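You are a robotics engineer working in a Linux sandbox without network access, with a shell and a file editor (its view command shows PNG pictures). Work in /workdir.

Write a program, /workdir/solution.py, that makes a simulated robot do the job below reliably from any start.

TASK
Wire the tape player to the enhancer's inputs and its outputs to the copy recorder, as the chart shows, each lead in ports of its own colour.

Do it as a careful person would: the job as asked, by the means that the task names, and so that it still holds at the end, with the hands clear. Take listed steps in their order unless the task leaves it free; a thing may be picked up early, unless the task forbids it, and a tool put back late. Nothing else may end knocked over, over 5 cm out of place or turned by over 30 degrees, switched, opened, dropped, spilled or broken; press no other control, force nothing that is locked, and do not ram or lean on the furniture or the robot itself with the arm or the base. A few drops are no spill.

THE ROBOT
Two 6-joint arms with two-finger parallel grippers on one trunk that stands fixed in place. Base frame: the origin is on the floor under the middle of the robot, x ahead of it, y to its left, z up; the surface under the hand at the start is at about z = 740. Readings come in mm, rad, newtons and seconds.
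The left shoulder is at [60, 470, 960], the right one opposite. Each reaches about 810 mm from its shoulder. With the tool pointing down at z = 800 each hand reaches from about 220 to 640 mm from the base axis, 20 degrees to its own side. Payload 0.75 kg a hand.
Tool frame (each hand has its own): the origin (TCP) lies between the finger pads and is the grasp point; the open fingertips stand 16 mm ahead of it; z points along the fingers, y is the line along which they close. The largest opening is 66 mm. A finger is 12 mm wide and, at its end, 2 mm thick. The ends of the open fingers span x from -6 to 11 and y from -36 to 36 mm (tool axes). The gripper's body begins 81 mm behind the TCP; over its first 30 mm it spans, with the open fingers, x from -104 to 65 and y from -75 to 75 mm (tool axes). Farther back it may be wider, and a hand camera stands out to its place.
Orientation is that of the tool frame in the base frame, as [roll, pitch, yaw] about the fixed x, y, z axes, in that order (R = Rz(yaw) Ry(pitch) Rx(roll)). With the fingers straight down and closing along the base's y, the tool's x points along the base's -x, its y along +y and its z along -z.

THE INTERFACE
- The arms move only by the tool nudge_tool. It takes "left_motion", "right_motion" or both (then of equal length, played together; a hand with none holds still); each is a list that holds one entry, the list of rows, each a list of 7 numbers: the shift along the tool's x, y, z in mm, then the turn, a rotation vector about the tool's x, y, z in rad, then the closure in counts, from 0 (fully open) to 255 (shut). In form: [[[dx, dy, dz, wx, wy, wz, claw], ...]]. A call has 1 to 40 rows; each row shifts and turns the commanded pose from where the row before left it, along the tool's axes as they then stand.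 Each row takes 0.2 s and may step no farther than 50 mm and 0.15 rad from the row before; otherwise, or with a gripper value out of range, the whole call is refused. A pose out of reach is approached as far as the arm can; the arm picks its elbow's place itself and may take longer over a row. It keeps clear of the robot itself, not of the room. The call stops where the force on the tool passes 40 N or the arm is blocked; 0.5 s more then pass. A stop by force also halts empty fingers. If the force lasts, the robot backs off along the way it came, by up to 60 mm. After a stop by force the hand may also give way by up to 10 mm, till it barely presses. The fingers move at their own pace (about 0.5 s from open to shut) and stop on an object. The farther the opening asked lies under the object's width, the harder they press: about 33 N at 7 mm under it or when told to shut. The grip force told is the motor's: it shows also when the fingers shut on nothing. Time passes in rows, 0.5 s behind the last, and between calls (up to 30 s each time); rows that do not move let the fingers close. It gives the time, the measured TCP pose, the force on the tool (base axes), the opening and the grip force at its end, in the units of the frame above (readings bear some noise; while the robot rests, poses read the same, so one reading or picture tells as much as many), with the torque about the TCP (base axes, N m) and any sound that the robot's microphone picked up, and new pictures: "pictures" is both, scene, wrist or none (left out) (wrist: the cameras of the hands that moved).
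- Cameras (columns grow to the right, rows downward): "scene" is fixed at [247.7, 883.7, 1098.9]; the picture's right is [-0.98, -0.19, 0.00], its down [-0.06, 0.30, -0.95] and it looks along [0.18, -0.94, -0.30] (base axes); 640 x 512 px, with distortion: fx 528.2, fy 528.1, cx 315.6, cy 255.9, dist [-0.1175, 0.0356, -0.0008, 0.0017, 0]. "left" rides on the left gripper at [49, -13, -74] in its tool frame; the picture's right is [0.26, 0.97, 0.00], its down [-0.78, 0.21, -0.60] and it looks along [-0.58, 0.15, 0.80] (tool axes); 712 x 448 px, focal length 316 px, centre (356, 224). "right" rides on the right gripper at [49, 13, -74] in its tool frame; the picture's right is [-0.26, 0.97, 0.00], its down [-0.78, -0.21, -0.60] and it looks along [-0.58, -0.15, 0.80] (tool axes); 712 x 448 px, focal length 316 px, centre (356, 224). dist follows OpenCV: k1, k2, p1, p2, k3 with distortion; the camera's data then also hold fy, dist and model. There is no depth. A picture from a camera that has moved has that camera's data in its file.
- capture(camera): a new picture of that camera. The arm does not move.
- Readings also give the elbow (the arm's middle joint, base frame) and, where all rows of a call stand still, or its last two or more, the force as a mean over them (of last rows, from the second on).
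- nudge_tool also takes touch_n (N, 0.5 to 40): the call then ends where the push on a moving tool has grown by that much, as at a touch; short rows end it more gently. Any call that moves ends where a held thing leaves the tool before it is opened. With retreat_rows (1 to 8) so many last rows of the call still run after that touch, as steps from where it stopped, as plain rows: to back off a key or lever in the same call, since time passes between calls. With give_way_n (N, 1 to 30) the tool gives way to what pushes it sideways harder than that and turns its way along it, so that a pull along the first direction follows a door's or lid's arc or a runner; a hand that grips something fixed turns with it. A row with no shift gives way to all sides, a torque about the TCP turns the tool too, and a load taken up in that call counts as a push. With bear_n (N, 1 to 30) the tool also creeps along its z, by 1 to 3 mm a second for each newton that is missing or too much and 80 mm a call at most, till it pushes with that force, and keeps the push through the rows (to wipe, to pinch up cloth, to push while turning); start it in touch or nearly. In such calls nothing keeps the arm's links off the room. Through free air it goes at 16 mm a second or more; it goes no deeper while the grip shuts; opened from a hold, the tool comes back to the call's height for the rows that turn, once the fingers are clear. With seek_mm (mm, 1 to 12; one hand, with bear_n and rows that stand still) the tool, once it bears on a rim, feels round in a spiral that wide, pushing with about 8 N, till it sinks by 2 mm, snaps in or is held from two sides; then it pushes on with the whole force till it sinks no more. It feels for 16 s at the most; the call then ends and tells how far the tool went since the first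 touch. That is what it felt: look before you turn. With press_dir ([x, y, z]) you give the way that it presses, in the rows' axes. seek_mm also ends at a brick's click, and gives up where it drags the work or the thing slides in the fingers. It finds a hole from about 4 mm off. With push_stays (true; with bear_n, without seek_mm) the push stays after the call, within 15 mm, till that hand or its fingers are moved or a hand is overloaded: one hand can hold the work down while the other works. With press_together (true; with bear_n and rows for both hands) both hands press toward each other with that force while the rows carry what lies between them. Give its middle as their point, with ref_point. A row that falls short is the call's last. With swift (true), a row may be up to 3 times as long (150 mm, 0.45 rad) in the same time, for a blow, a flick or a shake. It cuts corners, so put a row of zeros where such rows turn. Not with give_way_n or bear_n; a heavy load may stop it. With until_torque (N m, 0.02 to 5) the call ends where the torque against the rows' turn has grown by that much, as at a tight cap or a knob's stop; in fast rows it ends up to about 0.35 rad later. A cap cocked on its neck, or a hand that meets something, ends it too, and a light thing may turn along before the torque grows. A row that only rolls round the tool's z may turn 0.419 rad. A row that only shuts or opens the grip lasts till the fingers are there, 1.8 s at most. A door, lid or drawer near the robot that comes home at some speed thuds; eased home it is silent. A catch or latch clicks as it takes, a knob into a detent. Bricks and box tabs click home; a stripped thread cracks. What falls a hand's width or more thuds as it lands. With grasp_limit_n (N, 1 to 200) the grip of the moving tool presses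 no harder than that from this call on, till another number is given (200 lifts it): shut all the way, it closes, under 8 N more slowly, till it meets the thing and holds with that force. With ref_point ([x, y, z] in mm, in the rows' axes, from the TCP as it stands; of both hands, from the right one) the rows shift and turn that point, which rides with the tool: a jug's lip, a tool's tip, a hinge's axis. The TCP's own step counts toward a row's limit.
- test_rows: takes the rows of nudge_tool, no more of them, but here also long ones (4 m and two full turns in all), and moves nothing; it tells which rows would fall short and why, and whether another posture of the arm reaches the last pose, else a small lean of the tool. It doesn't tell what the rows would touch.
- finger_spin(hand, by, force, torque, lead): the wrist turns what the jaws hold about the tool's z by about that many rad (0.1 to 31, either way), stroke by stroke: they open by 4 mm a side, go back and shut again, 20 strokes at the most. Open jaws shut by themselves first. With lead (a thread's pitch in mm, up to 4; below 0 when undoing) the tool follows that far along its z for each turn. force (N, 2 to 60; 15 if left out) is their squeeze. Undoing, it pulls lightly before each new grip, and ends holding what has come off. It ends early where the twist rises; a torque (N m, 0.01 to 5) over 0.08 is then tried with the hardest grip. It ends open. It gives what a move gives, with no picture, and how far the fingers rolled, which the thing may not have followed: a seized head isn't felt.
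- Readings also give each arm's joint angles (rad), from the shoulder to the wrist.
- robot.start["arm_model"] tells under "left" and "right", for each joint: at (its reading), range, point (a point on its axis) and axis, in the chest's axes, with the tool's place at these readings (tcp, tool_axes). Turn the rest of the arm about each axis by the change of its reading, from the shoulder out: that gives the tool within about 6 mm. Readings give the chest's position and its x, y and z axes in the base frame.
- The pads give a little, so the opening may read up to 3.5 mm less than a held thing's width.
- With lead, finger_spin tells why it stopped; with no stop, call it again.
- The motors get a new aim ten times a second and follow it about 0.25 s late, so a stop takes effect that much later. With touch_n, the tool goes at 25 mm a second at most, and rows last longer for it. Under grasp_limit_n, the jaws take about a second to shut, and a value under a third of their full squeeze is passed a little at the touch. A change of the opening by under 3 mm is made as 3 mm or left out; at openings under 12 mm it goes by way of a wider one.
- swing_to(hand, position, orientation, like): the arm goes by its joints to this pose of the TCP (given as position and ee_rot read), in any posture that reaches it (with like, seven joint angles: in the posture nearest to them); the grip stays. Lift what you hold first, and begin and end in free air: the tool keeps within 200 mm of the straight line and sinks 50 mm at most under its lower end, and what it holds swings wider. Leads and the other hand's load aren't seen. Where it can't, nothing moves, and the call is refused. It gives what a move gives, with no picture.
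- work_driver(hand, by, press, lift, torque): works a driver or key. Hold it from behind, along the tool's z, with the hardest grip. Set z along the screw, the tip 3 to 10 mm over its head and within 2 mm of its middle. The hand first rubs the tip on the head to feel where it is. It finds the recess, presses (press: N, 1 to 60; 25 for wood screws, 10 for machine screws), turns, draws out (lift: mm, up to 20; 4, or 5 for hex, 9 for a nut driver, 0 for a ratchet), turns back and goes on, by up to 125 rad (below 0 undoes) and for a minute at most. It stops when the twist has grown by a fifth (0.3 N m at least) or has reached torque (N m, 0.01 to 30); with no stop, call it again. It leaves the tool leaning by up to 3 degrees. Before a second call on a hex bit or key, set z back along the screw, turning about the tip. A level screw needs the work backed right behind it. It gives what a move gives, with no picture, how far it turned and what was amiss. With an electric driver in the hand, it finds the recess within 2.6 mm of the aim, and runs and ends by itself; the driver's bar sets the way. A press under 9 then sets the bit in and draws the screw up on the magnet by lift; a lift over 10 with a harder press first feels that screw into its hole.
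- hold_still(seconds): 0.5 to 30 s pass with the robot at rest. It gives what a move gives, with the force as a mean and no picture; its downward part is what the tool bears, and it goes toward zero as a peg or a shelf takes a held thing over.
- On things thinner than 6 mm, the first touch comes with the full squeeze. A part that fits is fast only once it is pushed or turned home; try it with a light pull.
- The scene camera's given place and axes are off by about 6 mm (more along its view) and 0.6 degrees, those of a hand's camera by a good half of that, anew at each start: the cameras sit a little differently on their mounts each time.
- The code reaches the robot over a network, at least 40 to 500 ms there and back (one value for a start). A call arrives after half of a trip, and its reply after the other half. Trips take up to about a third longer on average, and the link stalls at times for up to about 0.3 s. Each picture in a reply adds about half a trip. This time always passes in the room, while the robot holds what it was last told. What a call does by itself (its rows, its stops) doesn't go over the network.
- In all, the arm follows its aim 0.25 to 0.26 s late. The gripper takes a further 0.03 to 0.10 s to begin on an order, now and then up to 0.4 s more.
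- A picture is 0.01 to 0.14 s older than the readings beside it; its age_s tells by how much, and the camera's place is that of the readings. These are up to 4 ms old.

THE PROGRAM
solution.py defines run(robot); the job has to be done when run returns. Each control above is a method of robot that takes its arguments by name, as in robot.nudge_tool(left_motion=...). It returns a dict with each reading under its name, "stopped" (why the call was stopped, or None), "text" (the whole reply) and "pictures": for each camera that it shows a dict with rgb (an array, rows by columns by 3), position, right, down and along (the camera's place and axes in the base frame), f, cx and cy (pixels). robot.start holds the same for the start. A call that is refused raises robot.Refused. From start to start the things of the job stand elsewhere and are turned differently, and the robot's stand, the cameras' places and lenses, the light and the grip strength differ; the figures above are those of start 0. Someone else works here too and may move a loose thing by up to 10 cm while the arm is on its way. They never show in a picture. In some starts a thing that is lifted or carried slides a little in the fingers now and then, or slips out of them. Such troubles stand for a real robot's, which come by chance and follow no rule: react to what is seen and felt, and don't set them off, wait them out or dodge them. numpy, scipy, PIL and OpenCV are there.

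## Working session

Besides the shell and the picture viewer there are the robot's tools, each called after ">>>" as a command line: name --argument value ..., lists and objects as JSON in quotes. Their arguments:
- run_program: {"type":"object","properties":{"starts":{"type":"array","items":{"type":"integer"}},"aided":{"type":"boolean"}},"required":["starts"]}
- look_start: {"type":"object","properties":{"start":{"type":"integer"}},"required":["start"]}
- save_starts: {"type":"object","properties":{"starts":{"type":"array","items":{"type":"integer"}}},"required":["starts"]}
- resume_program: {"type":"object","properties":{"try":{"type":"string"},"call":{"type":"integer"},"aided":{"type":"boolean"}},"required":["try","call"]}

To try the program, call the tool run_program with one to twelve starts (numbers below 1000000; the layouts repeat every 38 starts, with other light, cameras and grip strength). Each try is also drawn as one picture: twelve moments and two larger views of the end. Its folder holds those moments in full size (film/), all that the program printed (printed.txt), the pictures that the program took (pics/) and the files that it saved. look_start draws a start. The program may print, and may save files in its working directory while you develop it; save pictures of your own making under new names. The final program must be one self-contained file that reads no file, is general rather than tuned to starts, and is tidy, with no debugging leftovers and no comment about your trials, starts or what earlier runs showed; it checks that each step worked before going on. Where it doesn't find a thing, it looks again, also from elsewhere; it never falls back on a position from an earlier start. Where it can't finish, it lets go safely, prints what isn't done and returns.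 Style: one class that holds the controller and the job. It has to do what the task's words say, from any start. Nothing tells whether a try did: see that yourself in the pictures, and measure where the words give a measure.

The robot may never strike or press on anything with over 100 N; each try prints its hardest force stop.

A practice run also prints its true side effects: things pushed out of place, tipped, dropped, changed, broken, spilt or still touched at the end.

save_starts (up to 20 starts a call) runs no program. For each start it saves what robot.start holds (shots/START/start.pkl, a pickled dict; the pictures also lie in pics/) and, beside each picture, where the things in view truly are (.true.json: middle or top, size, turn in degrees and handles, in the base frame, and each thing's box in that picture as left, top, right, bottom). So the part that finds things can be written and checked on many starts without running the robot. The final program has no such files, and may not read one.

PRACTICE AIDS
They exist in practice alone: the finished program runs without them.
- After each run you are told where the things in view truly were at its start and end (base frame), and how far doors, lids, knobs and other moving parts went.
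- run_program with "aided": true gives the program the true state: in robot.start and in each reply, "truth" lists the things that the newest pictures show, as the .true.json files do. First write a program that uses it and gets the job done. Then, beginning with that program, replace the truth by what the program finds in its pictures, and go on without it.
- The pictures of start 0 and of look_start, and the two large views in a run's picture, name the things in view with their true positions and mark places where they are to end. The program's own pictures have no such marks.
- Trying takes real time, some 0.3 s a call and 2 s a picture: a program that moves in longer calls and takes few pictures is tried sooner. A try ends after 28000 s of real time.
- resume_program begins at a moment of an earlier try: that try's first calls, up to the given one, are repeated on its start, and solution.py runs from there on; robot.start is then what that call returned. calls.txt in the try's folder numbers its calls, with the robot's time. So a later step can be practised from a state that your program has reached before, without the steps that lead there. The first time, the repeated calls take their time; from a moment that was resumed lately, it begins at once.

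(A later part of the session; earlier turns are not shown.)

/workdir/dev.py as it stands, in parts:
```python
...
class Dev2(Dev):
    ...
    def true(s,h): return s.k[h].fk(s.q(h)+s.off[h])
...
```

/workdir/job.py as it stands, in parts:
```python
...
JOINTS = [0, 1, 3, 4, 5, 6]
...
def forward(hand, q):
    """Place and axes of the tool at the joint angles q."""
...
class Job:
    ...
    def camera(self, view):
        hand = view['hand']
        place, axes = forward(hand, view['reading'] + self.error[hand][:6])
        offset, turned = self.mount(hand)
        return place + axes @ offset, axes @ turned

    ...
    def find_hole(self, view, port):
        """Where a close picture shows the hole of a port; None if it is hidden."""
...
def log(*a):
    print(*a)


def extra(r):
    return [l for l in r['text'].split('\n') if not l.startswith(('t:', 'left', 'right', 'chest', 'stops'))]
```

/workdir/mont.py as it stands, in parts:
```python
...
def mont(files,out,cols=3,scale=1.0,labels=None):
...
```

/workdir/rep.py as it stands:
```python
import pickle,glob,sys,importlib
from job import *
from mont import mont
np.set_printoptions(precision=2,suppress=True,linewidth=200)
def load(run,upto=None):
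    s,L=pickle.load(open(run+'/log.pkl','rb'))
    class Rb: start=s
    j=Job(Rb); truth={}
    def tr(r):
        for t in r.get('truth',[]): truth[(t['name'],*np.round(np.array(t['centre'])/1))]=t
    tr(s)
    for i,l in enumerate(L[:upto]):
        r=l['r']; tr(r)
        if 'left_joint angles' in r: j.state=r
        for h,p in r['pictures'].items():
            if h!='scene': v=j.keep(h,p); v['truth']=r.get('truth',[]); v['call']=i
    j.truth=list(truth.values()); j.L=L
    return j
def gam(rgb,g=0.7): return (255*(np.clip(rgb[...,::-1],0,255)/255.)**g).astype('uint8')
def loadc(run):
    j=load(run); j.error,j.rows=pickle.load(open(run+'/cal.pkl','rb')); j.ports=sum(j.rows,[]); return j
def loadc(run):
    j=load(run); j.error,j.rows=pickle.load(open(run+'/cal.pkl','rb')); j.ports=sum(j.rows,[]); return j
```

View /workdir/start0/pics/000_scene.png

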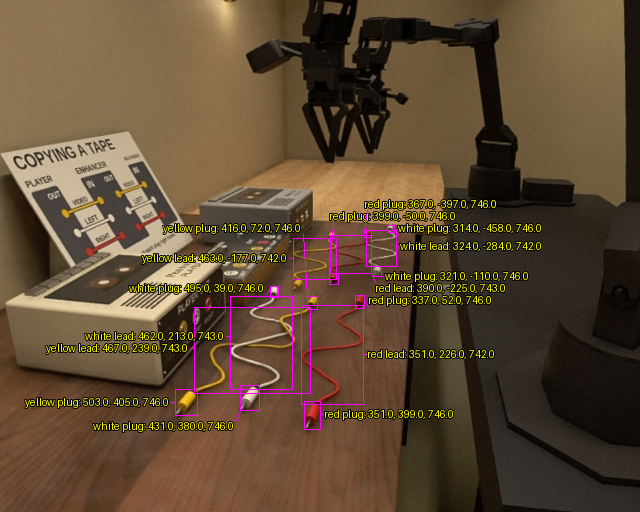

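View /workdir/runs/022_start45/film.png

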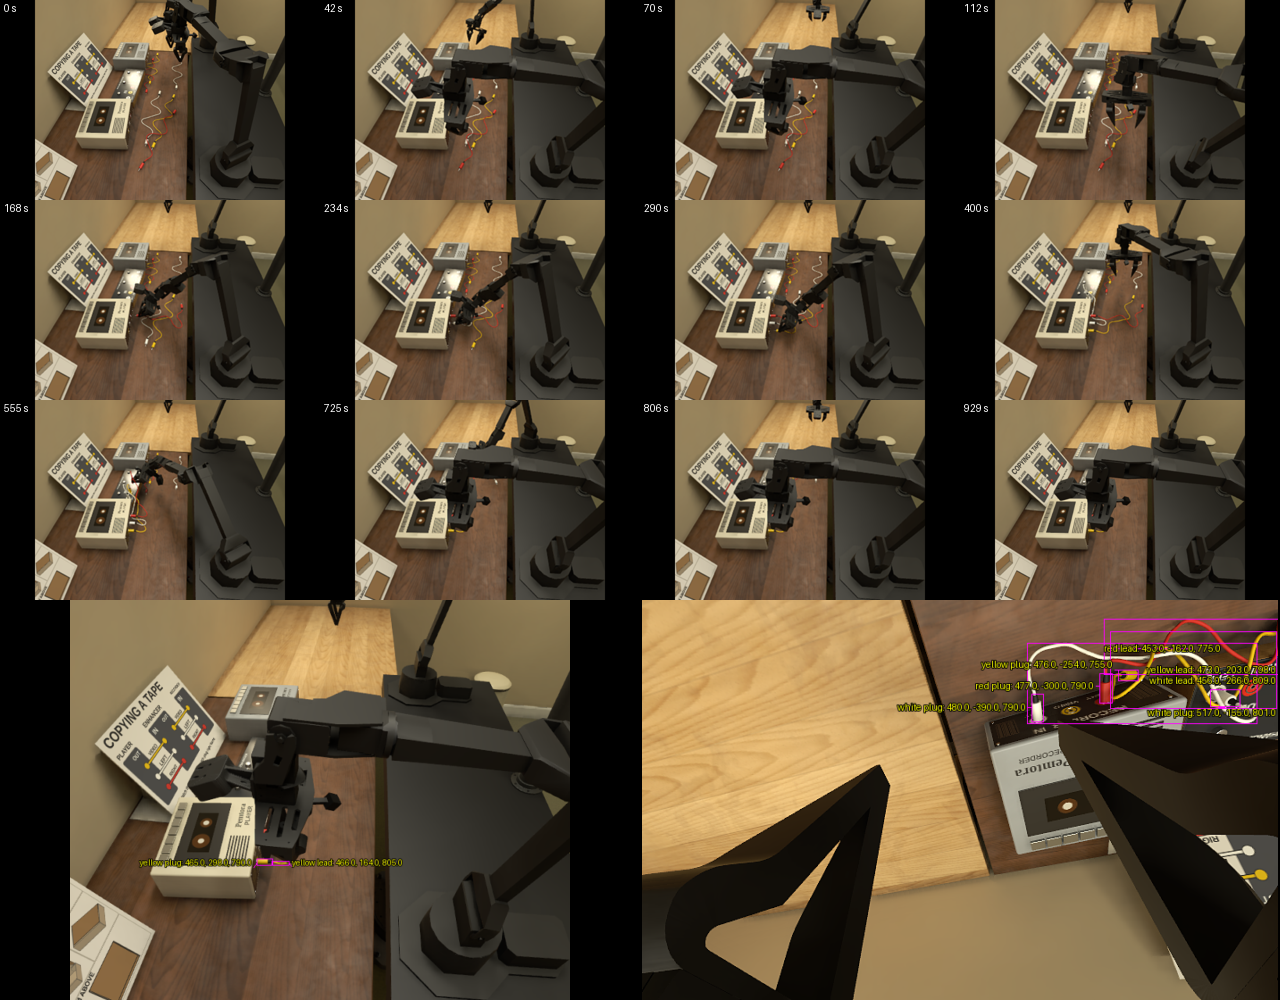

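```bash
cd /workdir && python3 - <<'E'
import json,glob
d=json.load(open(glob.glob('shots/7/pics/*scene.true.json')[0]))
print([t['name'] for t in d['things']])
print([k for k in d])
for t in d['things']:
    if 'plug' not in t['name'] and 'lead' not in t['name']: print(t)
E
cat t.py | head -50
```

```text
['red lead', 'red plug', 'red plug', 'yellow lead', 'yellow plug', 'yellow plug', 'white lead', 'white plug', 'white plug', 'white lead', 'white plug', 'white plug', 'red lead', 'red plug', 'red plug', 'yellow lead']
['time_s', 'things']
from rep import *
ims=[]
for run in sorted(glob.glob('runs/014*'))[:2]:
    j=load(run); R=[v for v in j.views if v['hand']=='right'][-3:]; Lf=[v for v in j.views if v['hand']=='left'][-3:]
    ims+=[gam(v['rgb']) for v in Lf+R]
mont(ims,'v/a.png',3,0.85)
```

```bash
cd /workdir && cat mont.py && python3 - <<'E'
from rep import *
j=loadc('runs/022_start45')
for i in list(range(386,393))+list(range(434,440)):
    l=j.L[i]; r=l['r']
    if 'right_position' in r: print(i+1,l['name'],len(l['kw']['right_motion'][0]),np.round(r['right_position'],1),np.round(forward('right',np.array(r['right_joint angles'])[JOINTS]+j.error['right'][:6])[0],1),r['right_contact_force'],r['right_grip_width'],r['right_grasp_force'],extra(r))
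mont([gam(j.views[i]['rgb']) for i in (89,90,93,100,104,105)],'v/a.png',2,0.9)
E
```

```text
import cv2,sys,numpy as np
def mont(files,out,cols=3,scale=1.0,labels=None):
    ims=[]
    for i,f in enumerate(files):
        im=cv2.imread(f) if isinstance(f,str) else f
        im=cv2.resize(im,None,fx=scale,fy=scale,interpolation=cv2.INTER_AREA if scale<1 else cv2.INTER_CUBIC) if scale!=1 else im.copy()
        if labels is not None: cv2.putText(im,str(labels[i]),(5,18),0,0.6,(0,255,0),2)
        ims.append(im)
    h=max(i.shape[0] for i in ims);w=max(i.shape[1] for i in ims)
    rows=(len(ims)+cols-1)//cols
    M=np.zeros((rows*h,cols*w,3),np.uint8)
    for k,i in enumerate(ims):
        M[(k//cols)*h:(k//cols)*h+i.shape[0],(k%cols)*w:(k%cols)*w+i.shape[1]]=i
    cv2.imwrite(out,M)
387 nudge_tool 5 [ 428.5 -369.6  782.1] [ 431.3 -366.3  780.2] [0.2, 0.2, 3.1] 28.0 0.2 []
388 nudge_tool 4 [ 430.1 -371.3  765.7] [ 433.  -367.3  764.1] [-6.1, -1.3, 16.9] 28.0 0.5 []
389 nudge_tool 2 [ 434.7 -373.3  765.3] [ 437.5 -370.5  763.7] [-2.3, -0.8, 13.5] 11.4 33.1 []
390 nudge_tool 6 [ 424.9 -367.   817.4] [ 428.6 -364.1  816.2] [3.3, 0.7, -5.5] 11.4 32.8 []
391 nudge_tool 6 [ 370.3 -406.   807.2] [ 374.4 -403.   805.2] [3.4, 2.6, -3.5] 11.2 32.2 ['heard: pop']
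392 nudge_tool 7 [ 372.1 -406.8  765.3] [ 375.5 -404.   763.6] [-4.9, 1.7, 21.6] 11.2 33.0 []
393 nudge_tool 2 [ 370.6 -407.4  760.1] [ 373.7 -404.7  758. ] [-1.9, 0.2, 5.9] 28.4 0.0 []
435 nudge_tool 5 [ 279.8 -159.   788.8] [ 285.5 -161.2  786.4] [-2.9, -2.8, 2.6] 28.0 0.0 []
436 nudge_tool 5 [ 277.4 -160.5  779.3] [ 282.5 -162.7  776.2] [-3.5, -2.3, 2.2] 28.0 0.1 []
437 nudge_tool 4 [ 278.6 -160.   762.7] [ 283.9 -162.7  759.3] [-4.5, -8.0, 15.9] 29.2 3.4 []
438 nudge_tool 2 [ 274.  -161.3  762.5] [ 279.1 -164.3  759. ] [-0.5, 0.4, 0.6] 11.6 33.4 ['stopped in row 1 (right hand): the force on the tool passed its limit at 41 N (the readings are from after the stop); the commanded pose is now the measured one']
439 nudge_tool 6 [ 279.1 -161.5  825.8] [ 284.6 -163.3  823.2] [0.6, 0.0, -4.5] 11.4 32.9 []
```

View /workdir/v/a.png

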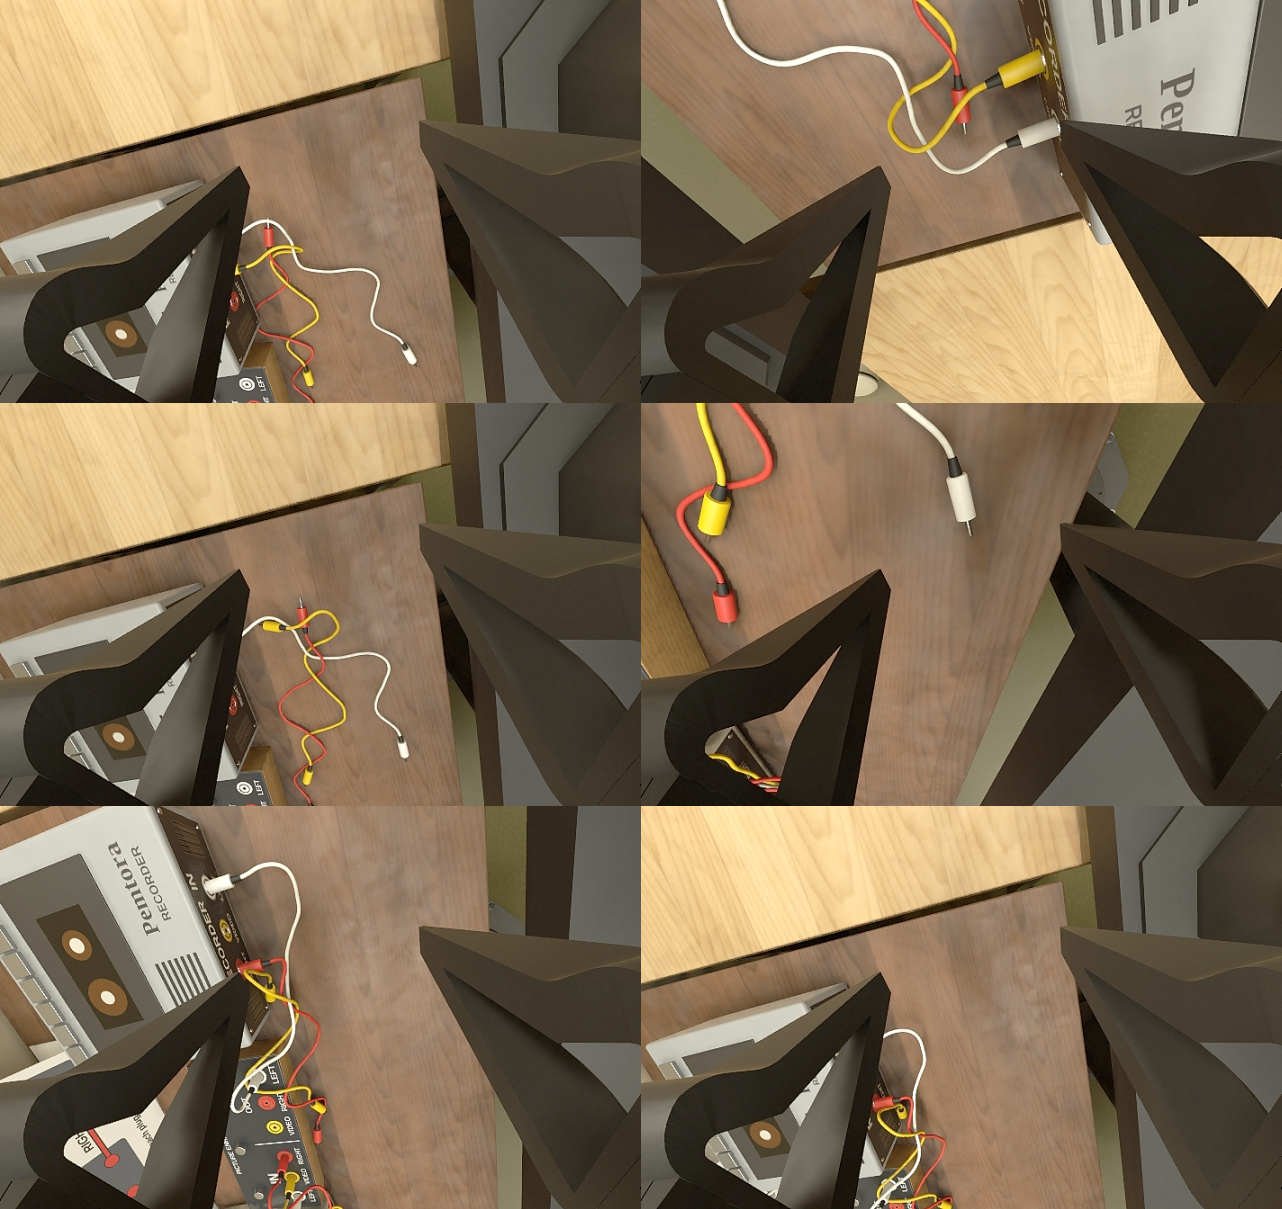

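```bash
cd /workdir && cp job.py old/job_v22.py && python3 - <<'E'
from rep import *
j=loadc('runs/022_start45')
r=j.L[390]['r']; print([k for k in r]); print(r['text'][-400:]); print(j.L[399]['r']['text'][:300])
for run in ('022_start45','022_start47','022_start51'):
    s,L=pickle.load(open('runs/'+run+'/log.pkl','rb'))
    import collections
    print(collections.Counter(x for l in L for x in extra(l['r'])))
j=loadc('runs/022_start47')
for p in j.ports: p['filled']=False
# find_hole on survey views
for k,v in enumerate(j.views[:30]):
    o,ax=j.camera(v); out=[]
    for n,p in enumerate(j.ports):
        loc=(p['place']-o)@ax; px=loc[:2]/loc[2]*v['focal']+v['centre']
        if loc[2]>0 and 10<px[0]<700 and 10<px[1]<440 and np.linalg.norm(loc)<280:
            h=j.find_hole(v,p); out.append('%d:%s'%(n,'-' if h is None else '%.1f'%np.linalg.norm(h-p['place'])))
    print(k,v['hand'][0],np.round(forward(v['hand'],v['reading'])[0]),' '.join(out))
E
```

```text
['stopped', 'text', 't', 'left_position', 'left_ee_rot', 'left_contact_force', 'left_moment', 'left_grip_width', 'left_grasp_force', 'left_joint angles', 'left_elbow', 'right_position', 'right_ee_rot', 'right_contact_force', 'right_moment', 'right_grip_width', 'right_grasp_force', 'right_joint angles', 'right_elbow', "right joints allow a turn about the tool's z of", 'chest position', 'chest axes', 'heard', 'truth', 'pictures']
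right_contact_force: [3.4, 2.6, -3.5]
right_moment: [-0.06, -0.03, -0.06]
right_grip_width: 11.2
right_grasp_force: 32.2
right_joint angles: [0.405, 0.325, 0.0, 2.128, -0.415, 0.902, 2.347]
right_elbow: [200.1, -410.0, 1224.9]
right joints allow a turn about the tool's z of: [0.698, -5.411]
chest position: [0.0, 0.1, 960.0]
chest axes: [[1.0, 0.0, 0.0], [0.0, 1.0, 0.0], [0.0, 0.0, 1.0]]
heard: pop
taken
Counter({'taken': 104, 'heard: snap': 10, 'heard: pop': 1, 'stopped in row 1 (right hand): the force on the tool passed its limit at 41 N (the readings are from after the stop); the commanded pose is now the measured one': 1})
Counter({'taken': 114, 'heard: snap': 12})
Counter({'taken': 101, 'heard: snap': 12})
0 l [ 332.  122. 1041.] 
1 r [ 377. -178.  968.] 
2 l [ 368.  178. 1023.] 
3 l [444. 305. 971.] 
4 l [456.  81. 999.] 
5 r [ 384. -179. 1022.] 
6 r [ 443. -304.  971.] 
7 r [455. -80. 997.] 
8 r [ 481. -370.  891.] 9:0.5 10:0.4 11:0.9
9 r [ 494. -414.  895.] 9:0.1 10:0.2 11:0.4
10 r [ 510. -448.  905.] 9:- 10:0.9 11:0.5
11 r [ 528. -191.  892.] 4:- 5:- 6:0.9 7:1.0 8:0.9
12 r [ 566. -235.  924.] 6:1.3 7:1.1 8:0.7
13 r [ 487. -172.  846.] 3:0.8 4:0.7 5:0.5 6:0.3 7:0.3 8:0.3
14 r [ 510. -214.  857.] 4:1.1 5:0.7 6:0.2 7:0.3 8:0.2
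15 r [ 392. -241.  996.] 
16 r [ 426. -378. 1007.] 
17 r [ 359. -530. 1011.] 
18 l [492. 180. 900.] 0:- 1:0.5 2:0.5
19 l [499. 225. 894.] 0:0.5 1:0.5 2:0.5
20 l [512. 259. 896.] 0:0.8 1:1.3 2:-
21 l [520.  10. 891.] 3:0.6 4:0.6 5:0.6 6:- 7:-
22 l [503.   9. 864.] 3:0.1 4:0.2 5:0.3 6:0.4 7:0.7
23 l [397.  68. 997.] 
24 l [ 433.  202. 1014.] 
25 l [ 361.  356. 1023.] 
26 l [395.  67. 997.] 
27 l [ 432.  203. 1015.] 
28 l [ 359.  356. 1023.] 
29 l [321. 178. 858.] 
```

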